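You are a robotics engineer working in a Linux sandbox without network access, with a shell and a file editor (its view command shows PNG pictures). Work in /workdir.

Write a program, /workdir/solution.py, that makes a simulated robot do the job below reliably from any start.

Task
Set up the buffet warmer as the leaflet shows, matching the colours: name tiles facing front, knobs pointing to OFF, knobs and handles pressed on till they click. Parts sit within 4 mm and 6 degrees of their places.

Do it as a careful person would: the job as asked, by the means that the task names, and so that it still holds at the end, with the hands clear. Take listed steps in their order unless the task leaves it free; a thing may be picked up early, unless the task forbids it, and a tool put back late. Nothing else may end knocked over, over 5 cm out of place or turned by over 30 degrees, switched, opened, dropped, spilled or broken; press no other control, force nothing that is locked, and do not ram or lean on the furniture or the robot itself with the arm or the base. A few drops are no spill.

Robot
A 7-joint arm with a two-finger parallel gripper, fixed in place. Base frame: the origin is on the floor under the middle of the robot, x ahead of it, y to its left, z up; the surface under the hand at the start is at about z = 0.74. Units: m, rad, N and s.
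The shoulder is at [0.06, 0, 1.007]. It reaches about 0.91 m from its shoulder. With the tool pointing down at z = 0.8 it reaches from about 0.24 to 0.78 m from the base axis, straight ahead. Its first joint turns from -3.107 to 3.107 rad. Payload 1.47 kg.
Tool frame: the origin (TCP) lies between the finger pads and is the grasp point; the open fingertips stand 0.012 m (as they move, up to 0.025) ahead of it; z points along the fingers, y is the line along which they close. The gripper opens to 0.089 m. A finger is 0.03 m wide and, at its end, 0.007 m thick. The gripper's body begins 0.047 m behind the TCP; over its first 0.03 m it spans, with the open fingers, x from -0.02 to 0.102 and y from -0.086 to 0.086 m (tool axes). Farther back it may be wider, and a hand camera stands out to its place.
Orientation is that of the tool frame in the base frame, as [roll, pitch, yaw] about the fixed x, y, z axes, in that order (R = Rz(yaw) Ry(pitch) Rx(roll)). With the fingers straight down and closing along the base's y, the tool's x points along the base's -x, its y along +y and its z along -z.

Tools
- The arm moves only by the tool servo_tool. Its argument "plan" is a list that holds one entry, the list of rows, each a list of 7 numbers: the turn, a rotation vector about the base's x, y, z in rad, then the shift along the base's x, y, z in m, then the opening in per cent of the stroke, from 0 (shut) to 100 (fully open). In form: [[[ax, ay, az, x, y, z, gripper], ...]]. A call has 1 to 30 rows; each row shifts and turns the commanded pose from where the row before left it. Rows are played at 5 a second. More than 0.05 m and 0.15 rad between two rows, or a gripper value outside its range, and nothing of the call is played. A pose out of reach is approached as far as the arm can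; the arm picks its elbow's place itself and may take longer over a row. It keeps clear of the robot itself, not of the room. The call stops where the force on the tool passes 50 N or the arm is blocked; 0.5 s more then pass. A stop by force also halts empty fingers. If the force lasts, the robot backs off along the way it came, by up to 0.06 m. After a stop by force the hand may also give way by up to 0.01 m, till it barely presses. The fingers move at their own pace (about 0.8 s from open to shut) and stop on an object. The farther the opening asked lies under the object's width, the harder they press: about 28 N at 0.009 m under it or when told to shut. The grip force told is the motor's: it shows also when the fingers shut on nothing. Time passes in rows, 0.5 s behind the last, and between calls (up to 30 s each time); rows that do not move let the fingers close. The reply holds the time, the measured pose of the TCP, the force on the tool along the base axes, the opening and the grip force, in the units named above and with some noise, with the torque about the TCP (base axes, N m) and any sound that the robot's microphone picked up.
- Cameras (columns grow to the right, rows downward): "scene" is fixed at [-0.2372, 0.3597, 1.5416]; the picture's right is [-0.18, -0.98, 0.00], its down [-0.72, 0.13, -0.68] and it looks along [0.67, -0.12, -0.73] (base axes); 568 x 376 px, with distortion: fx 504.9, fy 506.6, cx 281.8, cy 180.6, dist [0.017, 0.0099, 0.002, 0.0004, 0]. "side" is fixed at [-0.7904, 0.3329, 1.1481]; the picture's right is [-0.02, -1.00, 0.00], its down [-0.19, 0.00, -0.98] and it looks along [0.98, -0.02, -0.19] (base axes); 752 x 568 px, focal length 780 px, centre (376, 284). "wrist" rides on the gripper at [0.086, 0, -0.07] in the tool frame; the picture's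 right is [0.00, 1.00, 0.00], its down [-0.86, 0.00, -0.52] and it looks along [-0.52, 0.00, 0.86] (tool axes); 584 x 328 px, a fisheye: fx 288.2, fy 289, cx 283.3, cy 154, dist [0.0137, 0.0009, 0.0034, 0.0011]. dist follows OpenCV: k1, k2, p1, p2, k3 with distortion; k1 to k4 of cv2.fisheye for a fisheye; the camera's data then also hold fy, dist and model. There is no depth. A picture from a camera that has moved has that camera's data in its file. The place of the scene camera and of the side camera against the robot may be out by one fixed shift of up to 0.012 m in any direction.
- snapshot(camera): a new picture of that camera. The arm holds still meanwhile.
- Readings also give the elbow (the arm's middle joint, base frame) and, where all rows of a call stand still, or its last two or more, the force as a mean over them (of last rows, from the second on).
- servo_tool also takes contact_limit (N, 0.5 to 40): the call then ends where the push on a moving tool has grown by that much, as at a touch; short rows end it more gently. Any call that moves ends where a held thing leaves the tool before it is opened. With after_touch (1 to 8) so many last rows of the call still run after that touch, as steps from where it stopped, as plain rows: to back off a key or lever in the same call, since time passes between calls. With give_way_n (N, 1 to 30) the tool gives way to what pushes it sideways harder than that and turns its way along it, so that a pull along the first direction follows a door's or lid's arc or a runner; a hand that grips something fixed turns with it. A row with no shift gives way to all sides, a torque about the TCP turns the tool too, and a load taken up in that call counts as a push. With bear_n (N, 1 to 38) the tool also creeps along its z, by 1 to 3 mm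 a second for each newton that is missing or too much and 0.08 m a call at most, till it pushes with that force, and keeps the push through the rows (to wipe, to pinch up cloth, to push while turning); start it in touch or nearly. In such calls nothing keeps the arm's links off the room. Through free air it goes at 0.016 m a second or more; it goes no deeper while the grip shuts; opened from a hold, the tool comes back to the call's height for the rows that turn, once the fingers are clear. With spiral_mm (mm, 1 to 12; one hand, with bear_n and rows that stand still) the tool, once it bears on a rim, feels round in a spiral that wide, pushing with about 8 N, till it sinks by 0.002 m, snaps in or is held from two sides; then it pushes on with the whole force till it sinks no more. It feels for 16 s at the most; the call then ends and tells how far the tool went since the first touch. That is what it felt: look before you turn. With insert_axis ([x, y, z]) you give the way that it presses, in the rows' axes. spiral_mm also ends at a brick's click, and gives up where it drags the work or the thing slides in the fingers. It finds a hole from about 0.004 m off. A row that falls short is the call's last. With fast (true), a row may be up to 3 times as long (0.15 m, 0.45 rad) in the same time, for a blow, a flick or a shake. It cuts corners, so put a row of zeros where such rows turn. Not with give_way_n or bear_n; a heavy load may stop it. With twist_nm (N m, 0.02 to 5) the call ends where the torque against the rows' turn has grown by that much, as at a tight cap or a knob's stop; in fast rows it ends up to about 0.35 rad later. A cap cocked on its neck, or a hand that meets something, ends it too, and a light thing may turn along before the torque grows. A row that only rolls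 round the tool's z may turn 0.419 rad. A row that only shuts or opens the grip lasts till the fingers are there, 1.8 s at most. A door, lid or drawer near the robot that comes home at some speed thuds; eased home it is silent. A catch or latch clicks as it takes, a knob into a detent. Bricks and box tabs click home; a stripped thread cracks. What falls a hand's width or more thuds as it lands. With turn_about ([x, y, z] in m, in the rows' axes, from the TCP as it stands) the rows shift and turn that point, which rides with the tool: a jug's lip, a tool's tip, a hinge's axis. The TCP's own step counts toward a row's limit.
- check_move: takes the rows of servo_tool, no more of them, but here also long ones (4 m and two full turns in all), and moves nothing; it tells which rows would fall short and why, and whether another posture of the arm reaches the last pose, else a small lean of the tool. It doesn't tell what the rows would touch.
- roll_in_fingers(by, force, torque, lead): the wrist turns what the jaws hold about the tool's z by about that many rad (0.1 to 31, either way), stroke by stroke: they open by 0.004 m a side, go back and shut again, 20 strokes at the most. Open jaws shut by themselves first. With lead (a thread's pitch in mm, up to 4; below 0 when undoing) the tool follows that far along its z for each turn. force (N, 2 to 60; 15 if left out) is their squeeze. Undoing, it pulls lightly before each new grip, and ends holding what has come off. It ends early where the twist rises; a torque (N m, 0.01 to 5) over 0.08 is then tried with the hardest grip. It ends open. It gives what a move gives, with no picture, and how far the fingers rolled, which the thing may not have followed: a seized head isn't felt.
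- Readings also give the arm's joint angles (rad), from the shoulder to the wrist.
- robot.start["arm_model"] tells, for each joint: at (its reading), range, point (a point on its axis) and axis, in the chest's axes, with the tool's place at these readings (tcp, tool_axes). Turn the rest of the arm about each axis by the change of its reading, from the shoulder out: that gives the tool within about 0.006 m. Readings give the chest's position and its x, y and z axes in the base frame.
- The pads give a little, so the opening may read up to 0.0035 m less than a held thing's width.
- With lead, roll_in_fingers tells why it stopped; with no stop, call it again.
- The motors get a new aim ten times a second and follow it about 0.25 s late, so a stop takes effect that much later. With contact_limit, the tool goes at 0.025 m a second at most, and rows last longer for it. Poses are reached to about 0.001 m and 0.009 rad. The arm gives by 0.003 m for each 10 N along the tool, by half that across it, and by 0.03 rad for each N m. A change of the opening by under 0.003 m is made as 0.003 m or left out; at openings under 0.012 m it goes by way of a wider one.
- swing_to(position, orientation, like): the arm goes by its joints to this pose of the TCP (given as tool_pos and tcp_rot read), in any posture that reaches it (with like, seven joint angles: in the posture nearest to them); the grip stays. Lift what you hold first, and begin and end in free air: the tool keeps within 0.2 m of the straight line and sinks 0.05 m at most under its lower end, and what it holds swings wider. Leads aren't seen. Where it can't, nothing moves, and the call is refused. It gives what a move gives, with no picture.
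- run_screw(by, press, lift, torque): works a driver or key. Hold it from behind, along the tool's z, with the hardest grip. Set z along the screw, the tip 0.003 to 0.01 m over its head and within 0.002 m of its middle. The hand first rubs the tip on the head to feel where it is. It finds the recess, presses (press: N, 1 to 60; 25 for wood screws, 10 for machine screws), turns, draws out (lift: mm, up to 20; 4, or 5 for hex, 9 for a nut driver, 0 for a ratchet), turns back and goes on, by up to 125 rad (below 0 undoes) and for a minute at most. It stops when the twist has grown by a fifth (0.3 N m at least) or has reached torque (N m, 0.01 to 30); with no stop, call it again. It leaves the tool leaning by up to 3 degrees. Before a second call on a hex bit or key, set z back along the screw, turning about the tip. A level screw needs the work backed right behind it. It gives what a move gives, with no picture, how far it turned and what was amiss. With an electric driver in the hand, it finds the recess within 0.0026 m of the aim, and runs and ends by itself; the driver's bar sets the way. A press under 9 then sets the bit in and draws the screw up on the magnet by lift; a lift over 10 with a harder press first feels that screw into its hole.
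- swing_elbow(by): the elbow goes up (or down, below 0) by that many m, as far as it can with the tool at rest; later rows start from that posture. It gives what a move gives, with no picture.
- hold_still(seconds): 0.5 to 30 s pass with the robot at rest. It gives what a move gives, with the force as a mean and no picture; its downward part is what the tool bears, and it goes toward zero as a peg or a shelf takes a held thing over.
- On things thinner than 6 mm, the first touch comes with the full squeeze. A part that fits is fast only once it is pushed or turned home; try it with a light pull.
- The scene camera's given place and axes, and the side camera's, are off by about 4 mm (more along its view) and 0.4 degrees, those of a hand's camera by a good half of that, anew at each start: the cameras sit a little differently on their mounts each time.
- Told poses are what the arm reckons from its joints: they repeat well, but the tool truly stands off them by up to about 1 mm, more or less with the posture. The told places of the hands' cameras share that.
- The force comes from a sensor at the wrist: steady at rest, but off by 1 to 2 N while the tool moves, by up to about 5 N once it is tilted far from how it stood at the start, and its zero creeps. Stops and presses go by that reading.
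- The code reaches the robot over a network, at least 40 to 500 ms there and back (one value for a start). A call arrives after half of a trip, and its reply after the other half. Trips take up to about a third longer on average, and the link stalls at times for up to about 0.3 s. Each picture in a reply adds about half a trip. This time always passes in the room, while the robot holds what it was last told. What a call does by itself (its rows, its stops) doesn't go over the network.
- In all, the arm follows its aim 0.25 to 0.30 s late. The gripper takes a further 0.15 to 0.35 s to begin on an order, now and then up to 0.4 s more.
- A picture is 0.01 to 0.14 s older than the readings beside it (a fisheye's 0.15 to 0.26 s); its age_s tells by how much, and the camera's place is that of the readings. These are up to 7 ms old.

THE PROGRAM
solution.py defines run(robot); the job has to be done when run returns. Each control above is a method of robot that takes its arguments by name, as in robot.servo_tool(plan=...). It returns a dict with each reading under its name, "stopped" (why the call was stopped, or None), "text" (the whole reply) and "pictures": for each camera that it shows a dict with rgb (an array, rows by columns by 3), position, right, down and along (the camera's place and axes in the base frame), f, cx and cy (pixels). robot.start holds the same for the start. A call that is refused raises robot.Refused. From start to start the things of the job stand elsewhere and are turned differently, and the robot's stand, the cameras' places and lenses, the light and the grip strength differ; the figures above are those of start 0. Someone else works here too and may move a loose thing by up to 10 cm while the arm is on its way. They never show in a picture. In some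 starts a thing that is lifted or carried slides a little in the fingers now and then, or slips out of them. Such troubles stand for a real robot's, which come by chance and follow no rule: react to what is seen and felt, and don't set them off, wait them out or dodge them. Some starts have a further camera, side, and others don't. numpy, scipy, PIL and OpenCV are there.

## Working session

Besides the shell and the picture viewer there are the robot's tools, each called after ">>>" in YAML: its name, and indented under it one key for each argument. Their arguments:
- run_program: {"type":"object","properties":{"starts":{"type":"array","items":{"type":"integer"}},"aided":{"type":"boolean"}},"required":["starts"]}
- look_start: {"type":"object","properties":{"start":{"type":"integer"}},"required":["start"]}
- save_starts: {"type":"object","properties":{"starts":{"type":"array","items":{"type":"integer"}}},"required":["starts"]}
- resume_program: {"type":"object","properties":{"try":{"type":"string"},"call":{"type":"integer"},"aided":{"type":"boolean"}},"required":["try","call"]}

Start 0 reads:
time_s: 0.0
tool_pos: [0.2102, 0.4165, 1.05]
tcp_rot: [-3.14, 0.0, -3.141]
force: [0.0, 0.0, 0.0]
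moment: [0.0, 0.0, 0.0]
finger_gap: 0.0889
grip_force: 0.0
joint angles: [1.215, -0.124, 0.009, 1.937, 0.002, 1.328, -1.916]
elbow: [0.0651, 0.015, 1.304]
chest position: [0.0, 0.0001, 1.0069]
chest axes: [[1.0, -0.0002, 0.0], [0.0002, 1.0, 0.0], [0.0, 0.0, 1.0]]
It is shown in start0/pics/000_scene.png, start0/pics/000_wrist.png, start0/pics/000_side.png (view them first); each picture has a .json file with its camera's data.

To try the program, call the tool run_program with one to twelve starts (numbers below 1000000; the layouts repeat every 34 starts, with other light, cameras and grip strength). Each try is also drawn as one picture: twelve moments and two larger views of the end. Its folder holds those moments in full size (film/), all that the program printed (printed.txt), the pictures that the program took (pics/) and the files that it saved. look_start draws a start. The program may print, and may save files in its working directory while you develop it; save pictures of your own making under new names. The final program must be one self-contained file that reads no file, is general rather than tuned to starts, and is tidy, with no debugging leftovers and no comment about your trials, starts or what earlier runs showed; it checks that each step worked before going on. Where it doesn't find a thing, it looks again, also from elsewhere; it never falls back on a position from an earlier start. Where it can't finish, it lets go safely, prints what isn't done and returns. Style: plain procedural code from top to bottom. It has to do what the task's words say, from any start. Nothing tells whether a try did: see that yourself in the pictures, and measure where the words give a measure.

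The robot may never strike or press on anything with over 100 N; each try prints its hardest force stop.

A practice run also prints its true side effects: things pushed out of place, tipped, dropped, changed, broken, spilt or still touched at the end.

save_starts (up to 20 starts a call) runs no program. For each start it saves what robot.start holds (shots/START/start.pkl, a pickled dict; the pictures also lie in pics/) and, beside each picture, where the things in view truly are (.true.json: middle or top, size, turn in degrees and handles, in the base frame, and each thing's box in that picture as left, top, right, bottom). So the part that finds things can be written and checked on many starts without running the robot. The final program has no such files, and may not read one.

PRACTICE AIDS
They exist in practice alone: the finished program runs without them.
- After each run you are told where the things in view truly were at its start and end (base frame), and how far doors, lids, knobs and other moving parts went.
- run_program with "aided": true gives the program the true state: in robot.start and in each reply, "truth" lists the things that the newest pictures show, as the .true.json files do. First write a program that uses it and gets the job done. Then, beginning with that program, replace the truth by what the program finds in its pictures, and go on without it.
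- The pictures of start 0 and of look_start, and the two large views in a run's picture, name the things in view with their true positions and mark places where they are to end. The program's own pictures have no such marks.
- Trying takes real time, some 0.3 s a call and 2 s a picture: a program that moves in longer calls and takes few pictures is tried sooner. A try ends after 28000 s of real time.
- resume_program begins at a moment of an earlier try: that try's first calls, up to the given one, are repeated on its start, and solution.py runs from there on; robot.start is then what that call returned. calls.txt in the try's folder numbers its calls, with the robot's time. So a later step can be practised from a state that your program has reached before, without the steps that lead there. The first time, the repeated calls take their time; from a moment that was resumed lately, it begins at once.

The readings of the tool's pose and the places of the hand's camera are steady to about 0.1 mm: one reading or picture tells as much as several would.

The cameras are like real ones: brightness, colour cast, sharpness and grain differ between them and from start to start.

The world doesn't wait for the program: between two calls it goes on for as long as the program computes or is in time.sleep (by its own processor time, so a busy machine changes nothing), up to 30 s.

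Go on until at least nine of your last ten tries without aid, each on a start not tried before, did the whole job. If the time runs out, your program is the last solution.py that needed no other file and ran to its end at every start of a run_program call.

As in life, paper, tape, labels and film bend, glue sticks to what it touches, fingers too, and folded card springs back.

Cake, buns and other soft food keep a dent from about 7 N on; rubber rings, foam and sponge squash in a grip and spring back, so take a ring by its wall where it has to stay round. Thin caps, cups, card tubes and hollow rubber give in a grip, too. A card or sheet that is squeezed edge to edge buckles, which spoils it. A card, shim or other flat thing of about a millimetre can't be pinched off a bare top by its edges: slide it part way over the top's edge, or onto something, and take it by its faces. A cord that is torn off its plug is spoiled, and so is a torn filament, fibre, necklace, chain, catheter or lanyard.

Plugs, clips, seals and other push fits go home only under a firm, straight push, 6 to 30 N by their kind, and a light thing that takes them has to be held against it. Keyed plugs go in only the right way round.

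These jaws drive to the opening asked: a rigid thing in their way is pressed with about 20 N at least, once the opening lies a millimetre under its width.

```bash
cd /workdir; ls -laR . | head -50; cat start0/pics/*.json; nproc; free -g; python3 -c "import cv2, scipy, numpy; print(cv2.__version__, scipy.__version__, numpy.__version__)"; pip list 2>/dev/null
```

```text
.:
total 16
drwxr-xr-x  4 agent agent 4096 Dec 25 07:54 .
drwxr-xr-x 22 root  root  4096 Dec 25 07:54 ..
drwxr-xr-x  2 agent agent 4096 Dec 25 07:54 pics
drwxr-xr-x  3 agent agent 4096 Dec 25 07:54 start0

./pics:
total 8
drwxr-xr-x 2 agent agent 4096 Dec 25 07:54 .
drwxr-xr-x 4 agent agent 4096 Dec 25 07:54 ..

./start0:
total 12
drwxr-xr-x 3 agent agent 4096 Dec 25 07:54 .
drwxr-xr-x 4 agent agent 4096 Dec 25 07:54 ..
drwxr-xr-x 2 agent agent 4096 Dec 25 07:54 pics

./start0/pics:
total 1156
drwxr-xr-x 2 agent agent   4096 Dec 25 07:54 .
drwxr-xr-x 3 agent agent   4096 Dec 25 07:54 ..
-rw-r--r-- 1 agent agent    273 Jan  1  1970 000_scene.json
-rw-r--r-- 1 agent agent 345946 Jan  1  1970 000_scene.png
-rw-r--r-- 1 agent agent    199 Jan  1  1970 000_side.json
-rw-r--r-- 1 agent agent 558958 Jan  1  1970 000_side.png
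-rw-r--r-- 1 agent agent    272 Jan  1  1970 000_wrist.json
-rw-r--r-- 1 agent agent 250128 Jan  1  1970 000_wrist.png
{"position": [-0.2372, 0.3597, 1.5416], "right": [-0.1793, -0.9838, 0.0], "down": [-0.721, 0.1314, -0.6804], "along": [0.6694, -0.122, -0.7328], "f": 504.9, "cx": 281.8, "cy": 180.6, "fy": 506.6, "dist": [0.017, 0.0099, 0.002, 0.0004, 0], "model": "radial", "age_s": 0.038}{"position": [-0.7904, 0.3329, 1.1481], "right": [-0.0187, -0.9998, 0.0], "down": [-0.1938, 0.0036, -0.981], "along": [0.9809, -0.0183, -0.1938], "f": 780.3, "cx": 376.0, "cy": 284.0, "age_s": 0.049}{"position": [0.1242, 0.4166, 1.1204], "right": [0.0016, 1.0, -0.0002], "down": [0.8556, -0.0012, 0.5176], "along": [0.5176, -0.0009, -0.8556], "f": 288.2, "cx": 283.3, "cy": 154.0, "fy": 289.0, "dist": [0.0137, 0.0009, 0.0034, 0.0011], "model": "fisheye", "age_s": 0.248}2
               total        used        free      shared  buff/cache   available
Mem:               3           0           3           0           0           3
Swap:              0           0           0
4.12.0 1.16.1 2.3.5
```

View /workdir/start0/pics/000_scene.png

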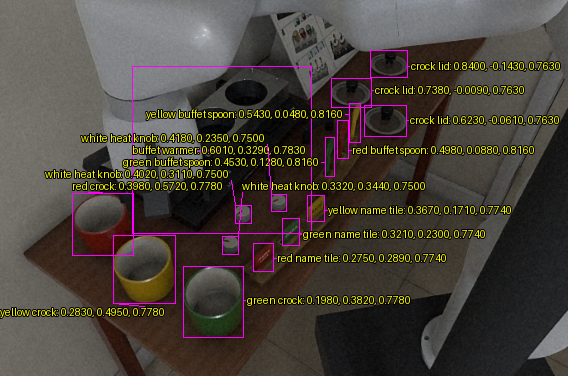

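View /workdir/start0/pics/000_wrist.png

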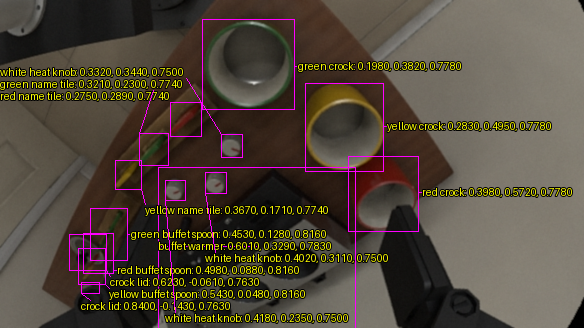

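View /workdir/start0/pics/000_side.png

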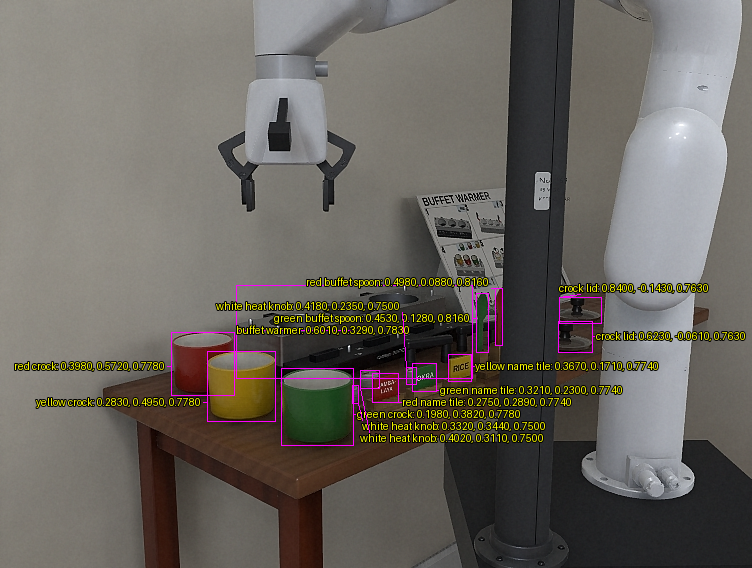

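>>> save_starts:
  starts: [0,1,2,3,4,5,6,7,8,9,10,11,12,13,14,15,16,17,18,19]

```text
shots/0: start.pkl, pics/000_scene.true.json, pics/000_wrist.true.json, pics/000_side.true.json
shots/1: start.pkl, pics/000_scene.true.json, pics/000_wrist.true.json, pics/000_side.true.json
shots/2: start.pkl, pics/000_scene.true.json, pics/000_wrist.true.json, pics/000_side.true.json
shots/3: start.pkl, pics/000_scene.true.json, pics/000_wrist.true.json, pics/000_side.true.json
shots/4: start.pkl, pics/000_scene.true.json, pics/000_wrist.true.json, pics/000_side.true.json
shots/5: start.pkl, pics/000_scene.true.json, pics/000_wrist.true.json, pics/000_side.true.json
shots/6: start.pkl, pics/000_scene.true.json, pics/000_wrist.true.json, pics/000_side.true.json
shots/7: start.pkl, pics/000_scene.true.json, pics/000_wrist.true.json, pics/000_side.true.json
shots/8: start.pkl, pics/000_scene.true.json, pics/000_wrist.true.json, pics/000_side.true.json
shots/9: start.pkl, pics/000_scene.true.json, pics/000_wrist.true.json, pics/000_side.true.json
shots/10: start.pkl, pics/000_scene.true.json, pics/000_wrist.true.json, pics/000_side.true.json
shots/11: start.pkl, pics/000_scene.true.json, pics/000_wrist.true.json, pics/000_side.true.json
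shots/12: start.pkl, pics/000_scene.true.json, pics/000_wrist.true.json, pics/000_side.true.json
shots/13: start.pkl, pics/000_scene.true.json, pics/000_wrist.true.json, pics/000_side.true.json
shots/14: start.pkl, pics/000_scene.true.json, pics/000_wrist.true.json, pics/000_side.true.json
shots/15: start.pkl, pics/000_scene.true.json, pics/000_wrist.true.json, pics/000_side.true.json
shots/16: start.pkl, pics/000_scene.true.json, pics/000_wrist.true.json, pics/000_side.true.json
shots/17: start.pkl, pics/000_scene.true.json, pics/000_wrist.true.json, pics/000_side.true.json
shots/18: start.pkl, pics/000_scene.true.json, pics/000_wrist.true.json, pics/000_side.true.json
shots/19: start.pkl, pics/000_scene.true.json, pics/000_wrist.true.json, pics/000_side.true.json
```

>>> look_start:
  start: 1

```text
time_s: 0.0
tool_pos: [0.408, -0.0573, 1.0523]
tcp_rot: [-3.141, 0.0, -3.142]
force: [0.0, 0.0, 0.0]
moment: [0.0, 0.0, 0.0]
finger_gap: 0.0888
grip_force: 0.1
joint angles: [1.213, -0.92, -0.892, 2.157, -0.67, 1.653, -2.637]
elbow: [0.023, -0.2141, 1.2109]
chest position: [-0.0001, -0.0, 1.0069]
chest axes: [[1.0, -0.0002, 0.0], [0.0002, 1.0, 0.0], [0.0, 0.0, 1.0]]
pictures: runs/002_start1/pics/000_scene.png, runs/002_start1/pics/000_wrist.png, runs/002_start1/pics/000_side.png
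```

```bash
cd /workdir; ls -R shots/0 runs; cat shots/0/pics/000_scene.true.json; echo; python3 -c "
import pickle
d=pickle.load(open('shots/0/start.pkl','rb'))
for k,v in d.items():
    if k!='pictures': print(k,v)
for k,v in d['pictures'].items():
    print(k,{a:b for a,b in v.items() if a!='rgb'})
"
```

```text
runs:
002_start1

runs/002_start1:
pics

runs/002_start1/pics:
000_scene.json
000_scene.png
000_side.json
000_side.png
000_wrist.json
000_wrist.png

shots/0:
pics
start.pkl

shots/0/pics:
000_scene.json
000_scene.png
000_scene.true.json
000_side.json
000_side.png
000_side.true.json
000_wrist.json
000_wrist.png
000_wrist.true.json
{"time_s": 0.0, "things": [{"name": "buffet warmer", "centre": [0.601, 0.329, 0.783], "size": [0.43, 0.209, 0.086], "yaw": -44.0, "tilt": 0, "foot_top_z": [0.74, 0.826], "box": [132, 66, 311, 233]}, {"name": "yellow crock", "centre": [0.283, 0.495, 0.778], "size": [0.096, 0.096, 0.076], "yaw": 41.0, "tilt": 0, "foot_top_z": [0.74, 0.816], "box": [113, 235, 175, 303]}, {"name": "crock lid", "centre": [0.623, -0.061, 0.763], "size": [0.099, 0.099, 0.047], "yaw": 41.0, "tilt": 0, "foot_top_z": [0.74, 0.787], "handles": [[0.623, -0.061, 0.779]], "box": [364, 105, 406, 136]}, {"name": "yellow name tile", "centre": [0.367, 0.171, 0.774], "size": [0.044, 0.006, 0.044], "yaw": -52.0, "tilt": 0, "foot_top_z": [0.752, 0.796], "box": [307, 195, 324, 221]}, {"name": "yellow buffet spoon", "centre": [0.543, 0.048, 0.816], "size": [0.034, 0.007, 0.128], "yaw": -41.0, "tilt": 0, "foot_top_z": [0.752, 0.88], "box": [349, 103, 360, 142]}, {"name": "red crock", "centre": [0.398, 0.572, 0.778], "size": [0.096, 0.096, 0.076], "yaw": 158.0, "tilt": 0, "foot_top_z": [0.74, 0.816], "box": [72, 193, 133, 255]}, {"name": "crock lid", "centre": [0.84, -0.143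, 0.763], "size": [0.099, 0.099, 0.047], "yaw": 130.0, "tilt": 0, "foot_top_z": [0.74, 0.787], "handles": [[0.84, -0.143, 0.779]], "box": [370, 50, 407, 77]}, {"name": "red name tile", "centre": [0.275, 0.289, 0.774], "size": [0.044, 0.006, 0.044], "yaw": -52.0, "tilt": 0, "foot_top_z": [0.752, 0.796], "box": [253, 243, 273, 271]}, {"name": "red buffet spoon", "centre": [0.498, 0.088, 0.816], "size": [0.034, 0.007, 0.128], "yaw": -41.0, "tilt": 0, "foot_top_z": [0.752, 0.88], "box": [337, 120, 348, 158]}, {"name": "green crock", "centre": [0.198, 0.382, 0.778], "size": [0.096, 0.096, 0.076], "yaw": 38.0, "tilt": 0, "foot_top_z": [0.74, 0.816], "box": [183, 266, 243, 337]}, {"name": "crock lid", "centre": [0.738, -0.009, 0.763], "size": [0.099, 0.099, 0.047], "yaw": 46.0, "tilt": 0, "foot_top_z": [0.74, 0.787], "handles": [[0.738, -0.009, 0.779]], "box": [331, 78, 371, 107]}, {"name": "green name tile", "centre": [0.321, 0.23, 0.774], "size": [0.044, 0.006, 0.044], "yaw": -52.0, "tilt": 0, "foot_top_z": [0.752, 0.796], "box": [282, 218, 299, 245]}, {"name": "green buffet spoon", "centre": [0.453, 0.128, 0.816], "size": [0.034, 0.007, 0.128], "yaw": -41.0, "tilt": 0, "foot_top_z": [0.752, 0.88], "box": [325, 137, 334, 176]}, {"name": "white heat knob", "centre": [0.332, 0.344, 0.75], "size": [0.03, 0.03, 0.02], "yaw": -22.0, "tilt": 0, "foot_top_z": [0.74, 0.76], "box": [222, 236, 238, 254]}, {"name": "white heat knob", "centre": [0.402, 0.311, 0.75], "size": [0.03, 0.03, 0.02], "yaw": 36.0, "tilt": 0, "foot_top_z": [0.74, 0.76], "box": [235, 205, 251, 223]}, {"name": "white heat knob", "centre": [0.418, 0.235, 0.75], "size": [0.03, 0.03, 0.02], "yaw": 24.0, "tilt": 0, "foot_top_z": [0.74, 0.76], "box": [271, 194, 286, 211]}]}
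stopped None
text time_s: 0.0
tool_pos: [0.2102, 0.4165, 1.05]
tcp_rot: [-3.14, 0.0, -3.141]
force: [0.0, 0.0, 0.0]
moment: [0.0, 0.0, 0.0]
finger_gap: 0.0889
grip_force: 0.0
joint angles: [1.215, -0.124, 0.009, 1.937, 0.002, 1.328, -1.916]
elbow: [0.0651, 0.015, 1.304]
chest position: [0.0, 0.0001, 1.0069]
chest axes: [[1.0, -0.0002, 0.0], [0.0002, 1.0, 0.0], [0.0, 0.0, 1.0]]
time_s 0.0
tool_pos [0.2102, 0.4165, 1.05]
tcp_rot [-3.14, 0.0, -3.141]
force [0.0, 0.0, 0.0]
moment [0.0, 0.0, 0.0]
finger_gap 0.0889
grip_force 0.0
joint angles [1.215, -0.124, 0.009, 1.937, 0.002, 1.328, -1.916]
elbow [0.0651, 0.015, 1.304]
chest position [0.0, 0.0001, 1.0069]
chest axes [[1.0, -0.0002, 0.0], [0.0002, 1.0, 0.0], [0.0, 0.0, 1.0]]
arm_model {'at': [1.21545, -0.12374, 0.00908, 1.93819, 0.00087, 1.3282, -1.91707], 'range': [[-3.05433, 3.05433], [-2.02458, 2.05949], [-3.05433, 3.05433], [-0.05236, 3.15905], [-3.05433, 3.05433], [-1.65806, 3.10669], [-3.05433, 3.05433]], 'point': [[0.06, 0.0, 0.0], [0.06, 0.0, 0.0], [0.0474, -0.0339, 0.2908], [0.0651, 0.0151, 0.2972], [0.1843, 0.3453, 0.2899], [0.1843, 0.3453, 0.2899], [0.2101, 0.4167, 0.1928]], 'axis': [[0.0, 0.0, 1.0], [-0.9375, 0.348, 0.0], [-0.043, -0.1158, 0.9923], [-0.9406, 0.3394, -0.0011], [0.3297, 0.9128, -0.2411], [-0.9406, 0.3397, -0.0002], [-0.0001, -0.0009, -1.0]], 'slides': [False, False, False, False, False, False, False], 'tcp': [0.21, 0.4166, 0.043], 'tool_axes': [[-1.0, 0.0002, 0.0001], [0.0002, 1.0, -0.0009], [-0.0001, -0.0009, -1.0]]}
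scene {'position': array([-0.2372,  0.3597,  1.5416]), 'right': array([-0.1793, -0.9838,  0.    ]), 'down': array([-0.721 ,  0.1314, -0.6804]), 'along': array([ 0.6694, -0.122 , -0.7328]), 'f': 504.9, 'cx': 281.8, 'cy': 180.6, 'fy': 506.6, 'dist': array([0.017 , 0.0099, 0.002 , 0.0004, 0.    ]), 'model': 'radial', 'age_s': 0.038}
wrist {'position': array([0.1242, 0.4166, 1.1204]), 'right': array([ 1.6e-03,  1.0e+00, -2.0e-04]), 'down': array([ 0.8556, -0.0012,  0.5176]), 'along': array([ 0.5176, -0.0009, -0.8556]), 'f': 288.2, 'cx': 283.3, 'cy': 154.0, 'fy': 289.0, 'dist': array([0.0137, 0.0009, 0.0034, 0.0011]), 'model': 'fisheye', 'age_s': 0.248}
side {'position': array([-0.7904,  0.3329,  1.1481]), 'right': array([-0.0187, -0.9998,  0.    ]), 'down': array([-0.1938,  0.0036, -0.981 ]), 'along': array([ 0.9809, -0.0183, -0.1938]), 'f': 780.3, 'cx': 376.0, 'cy': 284.0, 'age_s': 0.049}
```

View /workdir/runs/002_start1/pics/000_scene.png

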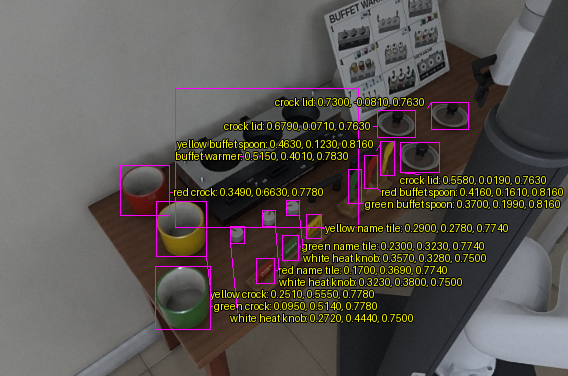

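View /workdir/runs/002_start1/pics/000_side.png

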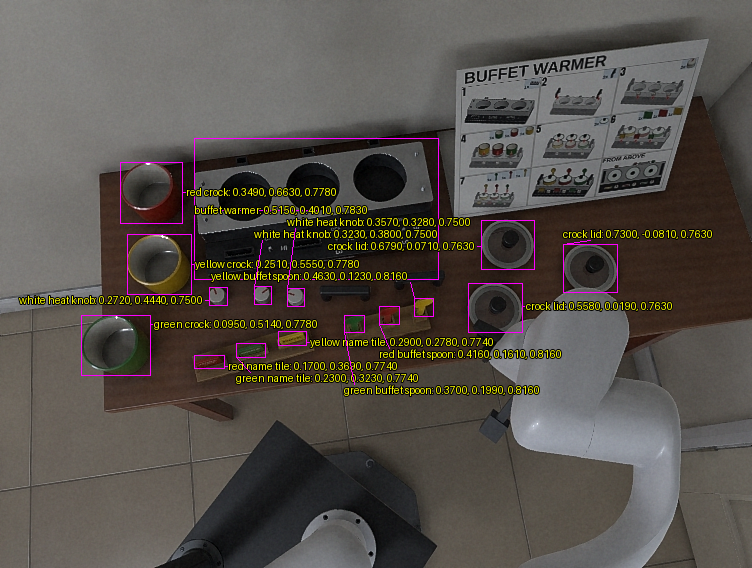

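View /workdir/runs/002_start1/pics/000_wrist.png

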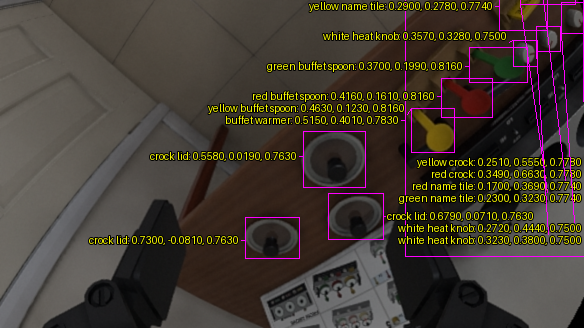

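>>> save_starts:
  starts: [20,21,22,23,24,25,26,27,28,29,30,31,32,33]

```text
shots/20: start.pkl, pics/000_scene.true.json, pics/000_wrist.true.json, pics/000_side.true.json
shots/21: start.pkl, pics/000_scene.true.json, pics/000_wrist.true.json, pics/000_side.true.json
shots/22: start.pkl, pics/000_scene.true.json, pics/000_wrist.true.json, pics/000_side.true.json
shots/23: start.pkl, pics/000_scene.true.json, pics/000_wrist.true.json, pics/000_side.true.json
shots/24: start.pkl, pics/000_scene.true.json, pics/000_wrist.true.json, pics/000_side.true.json
shots/25: start.pkl, pics/000_scene.true.json, pics/000_wrist.true.json, pics/000_side.true.json
shots/26: start.pkl, pics/000_scene.true.json, pics/000_wrist.true.json, pics/000_side.true.json
shots/27: start.pkl, pics/000_scene.true.json, pics/000_wrist.true.json, pics/000_side.true.json
shots/28: start.pkl, pics/000_scene.true.json, pics/000_wrist.true.json, pics/000_side.true.json
shots/29: start.pkl, pics/000_scene.true.json, pics/000_wrist.true.json, pics/000_side.true.json
shots/30: start.pkl, pics/000_scene.true.json, pics/000_wrist.true.json, pics/000_side.true.json
shots/31: start.pkl, pics/000_scene.true.json, pics/000_wrist.true.json, pics/000_side.true.json
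shots/32: start.pkl, pics/000_scene.true.json, pics/000_wrist.true.json, pics/000_side.true.json
shots/33: start.pkl, pics/000_scene.true.json, pics/000_wrist.true.json, pics/000_side.true.json
```

```bash
cd /workdir; mkdir -p dev view; cat > dev/mont.py <<'E'
import pickle, numpy as np, cv2, sys
cam=sys.argv[1]; ids=[int(a) for a in sys.argv[3:]]
ims=[]
for i in ids:
    d=pickle.load(open(f'shots/{i}/start.pkl','rb'))
    if cam not in d['pictures']: continue
    im=d['pictures'][cam]['rgb'][:,:,::-1].copy()
    im=(255*(im/255.)**0.7).astype(np.uint8)
    cv2.putText(im,str(i),(5,20),0,0.7,(0,255,255),2)
    ims.append(im)
h=max(i.shape[0] for i in ims); w=max(i.shape[1] for i in ims)
n=3
M=np.zeros((h*((len(ims)+n-1)//n),w*n,3),np.uint8)
for k,im in enumerate(ims):
    M[(k//n)*h:(k//n)*h+im.shape[0],(k%n)*w:(k%n)*w+im.shape[1]]=im
cv2.imwrite(sys.argv[2],M)
E
python3 dev/mont.py scene view/m1.png 0 1 2 3 4 5 6 7 8 9 10 11
python3 dev/mont.py side view/m2.png 0 1 2 3 4 5 6 7 8
python3 - <<'E'
import pickle,json,numpy as np
for i in range(20):
    d=pickle.load(open(f'/workdir/shots/{i}/start.pkl','rb'))
    print(i,d['tool_pos'],d['tcp_rot'],d['chest position'],d['joint angles'],[(k,v['rgb'].shape[:2],v['position'].round(2).tolist(),v['f'],v.get('model')) for k,v in d['pictures'].items()])
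E
```

```text
0 [0.2102, 0.4165, 1.05] [-3.14, 0.0, -3.141] [0.0, 0.0001, 1.0069] [1.215, -0.124, 0.009, 1.937, 0.002, 1.328, -1.916] [('scene', (376, 568), [-0.24, 0.36, 1.54], 504.9, 'radial'), ('wrist', (328, 584), [0.12, 0.42, 1.12], 288.2, 'fisheye'), ('side', (568, 752), [-0.79, 0.33, 1.15], 780.3, None)]
1 [0.408, -0.0573, 1.0523] [-3.141, 0.0, -3.142] [-0.0001, -0.0, 1.0069] [1.213, -0.92, -0.892, 2.157, -0.67, 1.653, -2.637] [('scene', (376, 568), [-0.31, 0.29, 1.59], 463.8, 'radial'), ('wrist', (328, 584), [0.32, -0.06, 1.12], 288.2, 'fisheye'), ('side', (568, 752), [0.19, 0.01, 1.88], 633.0, None)]
2 [0.3515, 0.3421, 1.0168] [-3.142, 0.0, 3.14] [-0.0002, 0.0001, 1.0069] [0.859, -0.094, 0.007, 2.002, 0.0, 1.234, -2.276] [('scene', (376, 568), [0.54, -0.47, 1.78], 481.2, 'radial'), ('wrist', (328, 584), [0.27, 0.34, 1.09], 288.2, 'fisheye'), ('side', (568, 752), [0.85, 0.03, 1.89], 539.2, None)]
3 [0.3821, 0.1149, 1.0662] [-3.14, 0.0, -3.14] [-0.0001, -0.0002, 1.0072] [1.351, -0.684, -0.716, 2.176, -0.429, 1.524, -2.363] [('scene', (376, 568), [0.13, 0.79, 1.7], 327.1, 'radial'), ('wrist', (328, 584), [0.3, 0.12, 1.14], 288.2, 'fisheye'), ('side', (568, 752), [0.54, -0.56, 1.7], 703.9, None)]
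4 [0.2321, 0.292, 1.0939] [-3.142, 0.0, 3.142] [0.0001, -0.0001, 1.007] [1.033, -0.466, 0.003, 2.121, 0.002, 1.487, -2.105] [('scene', (376, 568), [0.62, -0.6, 1.52], 424.8, 'radial'), ('wrist', (328, 584), [0.15, 0.29, 1.16], 288.2, 'fisheye'), ('side', (568, 752), [0.37, -0.31, 2.17], 780.3, None)]
5 [0.4529, 0.0939, 1.0638] [-3.142, -0.002, -3.14] [0.0001, 0.0001, 1.0069] [1.669, -0.709, -1.033, 1.988, -0.592, 1.569, -2.377] [('scene', (376, 568), [0.05, 0.69, 1.72], 346.6, 'radial'), ('wrist', (328, 584), [0.37, 0.09, 1.13], 288.2, 'fisheye'), ('side', (568, 752), [0.53, -0.53, 1.69], 681.4, None)]
6 [0.356, 0.1377, 1.0503] [-3.142, 0.0, 3.141] [-0.0001, 0.0, 1.007] [1.093, -0.613, -0.492, 2.278, -0.279, 1.424, -2.419] [('scene', (376, 568), [0.77, -0.6, 1.69], 439.9, 'radial'), ('wrist', (328, 584), [0.27, 0.14, 1.12], 288.2, 'fisheye'), ('side', (568, 752), [0.52, 0.18, 1.95], 486.6, None)]
7 [0.4078, 0.2898, 1.0299] [3.142, 0.0, -3.142] [0.0001, -0.0001, 1.007] [0.688, -0.089, 0.007, 1.958, 0.0, 1.271, -2.449] [('scene', (376, 568), [0.65, -0.57, 1.74], 488.9, 'radial'), ('wrist', (328, 584), [0.32, 0.29, 1.1], 288.2, 'fisheye'), ('side', (568, 752), [0.91, -0.0, 2.28], 661.1, None)]
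8 [0.383, -0.0332, 1.0579] [3.141, 0.0, 3.14] [-0.0001, -0.0, 1.007] [1.218, -0.979, -0.808, 2.211, -0.649, 1.696, -2.548] [('scene', (376, 568), [0.51, -0.81, 1.48], 507.7, 'radial'), ('wrist', (328, 584), [0.3, -0.03, 1.13], 288.2, 'fisheye'), ('side', (568, 752), [0.57, -0.21, 1.92], 631.1, None)]
9 [0.4496, -0.0294, 1.01] [-3.141, 0.0, 3.141] [-0.0, -0.0, 1.0069] [1.349, -0.82, -1.059, 2.161, -0.695, 1.489, -2.606] [('scene', (376, 568), [1.03, -0.33, 1.74], 379.0, 'radial'), ('wrist', (328, 584), [0.36, -0.03, 1.08], 288.2, 'fisheye'), ('side', (568, 752), [0.24, -0.11, 1.86], 690.7, None)]
10 [0.388, 0.0549, 1.0752] [-3.142, 0.0, -3.142] [-0.0, 0.0001, 1.0071] [1.33, -0.81, -0.759, 2.159, -0.522, 1.625, -2.423] [('scene', (376, 568), [0.06, 0.5, 1.5], 192.5, 'radial'), ('wrist', (328, 584), [0.3, 0.05, 1.15], 288.2, 'fisheye'), ('side', (568, 752), [0.44, 0.4, 1.95], 536.3, None)]
11 [0.4074, 0.0476, 1.0716] [-3.141, 0.002, -3.141] [-0.0001, 0.0001, 1.0071] [1.415, -0.822, -0.841, 2.119, -0.579, 1.632, -2.417] [('scene', (376, 568), [0.4, 0.5, 1.5], 223.6, 'radial'), ('wrist', (328, 584), [0.32, 0.05, 1.14], 288.2, 'fisheye'), ('side', (568, 752), [0.47, 0.49, 1.92], 496.6, None)]
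12 [0.4477, 0.2911, 1.0421] [-3.141, 0.0, -3.142] [0.0, 0.0, 1.0069] [0.6, 0.017, 0.044, 1.805, -0.002, 1.319, -2.498] [('scene', (376, 568), [-0.52, 0.66, 1.68], 513.3, 'radial'), ('wrist', (328, 584), [0.36, 0.29, 1.11], 288.2, 'fisheye'), ('side', (568, 752), [0.39, -0.27, 1.88], 673.2, None)]
13 [0.4417, -0.0867, 1.0159] [-3.142, 0.0, -3.142] [-0.0, -0.0, 1.0069] [-0.613, -0.309, 0.344, 2.196, 0.108, 1.241, 2.822] [('scene', (376, 568), [0.8, -0.52, 1.7], 439.6, 'radial'), ('wrist', (328, 584), [0.36, -0.09, 1.09], 288.2, 'fisheye'), ('side', (568, 752), [0.36, -0.14, 1.89], 668.5, None)]
14 [0.4484, -0.1212, 1.0224] [-3.142, 0.002, -3.141] [0.0, 0.0001, 1.0071] [-0.75, -0.264, 0.401, 2.133, 0.108, 1.253, 2.745] [('scene', (376, 568), [0.09, 0.71, 1.73], 331.2, 'radial'), ('wrist', (328, 584), [0.36, -0.12, 1.09], 288.2, 'fisheye'), ('side', (568, 752), [0.14, -0.06, 1.88], 658.0, None)]
15 [0.2105, 0.3504, 1.0722] [3.141, 0.0, -3.141] [0.0001, 0.0001, 1.007] [1.138, -0.33, 0.024, 2.072, 0.007, 1.4, -1.983] [('scene', (376, 568), [0.64, -0.53, 1.75], 440.6, 'radial'), ('wrist', (328, 584), [0.12, 0.35, 1.14], 288.2, 'fisheye'), ('side', (568, 752), [0.65, 0.15, 1.96], 557.5, None)]
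16 [0.3782, 0.2671, 1.0877] [-3.141, 0.0, 3.141] [0.0001, 0.0001, 1.007] [0.756, -0.213, -0.051, 1.922, -0.01, 1.433, -2.433] [('scene', (376, 568), [0.58, -0.7, 1.62], 480.3, 'radial'), ('wrist', (328, 584), [0.29, 0.27, 1.16], 288.2, 'fisheye'), ('side', (568, 752), [0.73, -0.17, 1.93], 457.2, None)]
17 [0.4453, -0.0399, 1.009] [3.141, 0.0, -3.141] [0.0002, 0.0, 1.007] [1.319, -0.84, -1.051, 2.173, -0.705, 1.497, -2.621] [('scene', (376, 568), [0.4, 0.5, 1.5], 257.5, 'radial'), ('wrist', (328, 584), [0.36, -0.04, 1.08], 288.2, 'fisheye'), ('side', (568, 752), [0.77, 0.14, 1.97], 509.5, None)]
18 [0.4257, -0.1812, 1.0633] [3.141, 0.0, 3.141] [-0.0001, -0.0003, 1.0071] [-0.773, -0.253, 0.274, 2.018, 0.07, 1.367, 2.62] [('scene', (376, 568), [-0.14, 0.49, 1.62], 425.0, 'radial'), ('wrist', (328, 584), [0.34, -0.18, 1.13], 288.2, 'fisheye'), ('side', (568, 752), [0.3, -0.23, 1.92], 699.6, None)]
19 [0.4529, -0.0852, 1.0279] [-3.142, 0.0, 3.142] [0.0001, -0.0, 1.0071] [-0.707, -0.288, 0.436, 2.131, 0.126, 1.274, 2.819] [('scene', (376, 568), [0.4, 0.5, 1.5], 223.9, 'radial'), ('wrist', (328, 584), [0.37, -0.09, 1.1], 288.2, 'fisheye'), ('side', (568, 752), [0.36, -0.08, 1.89], 629.9, None)]
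```

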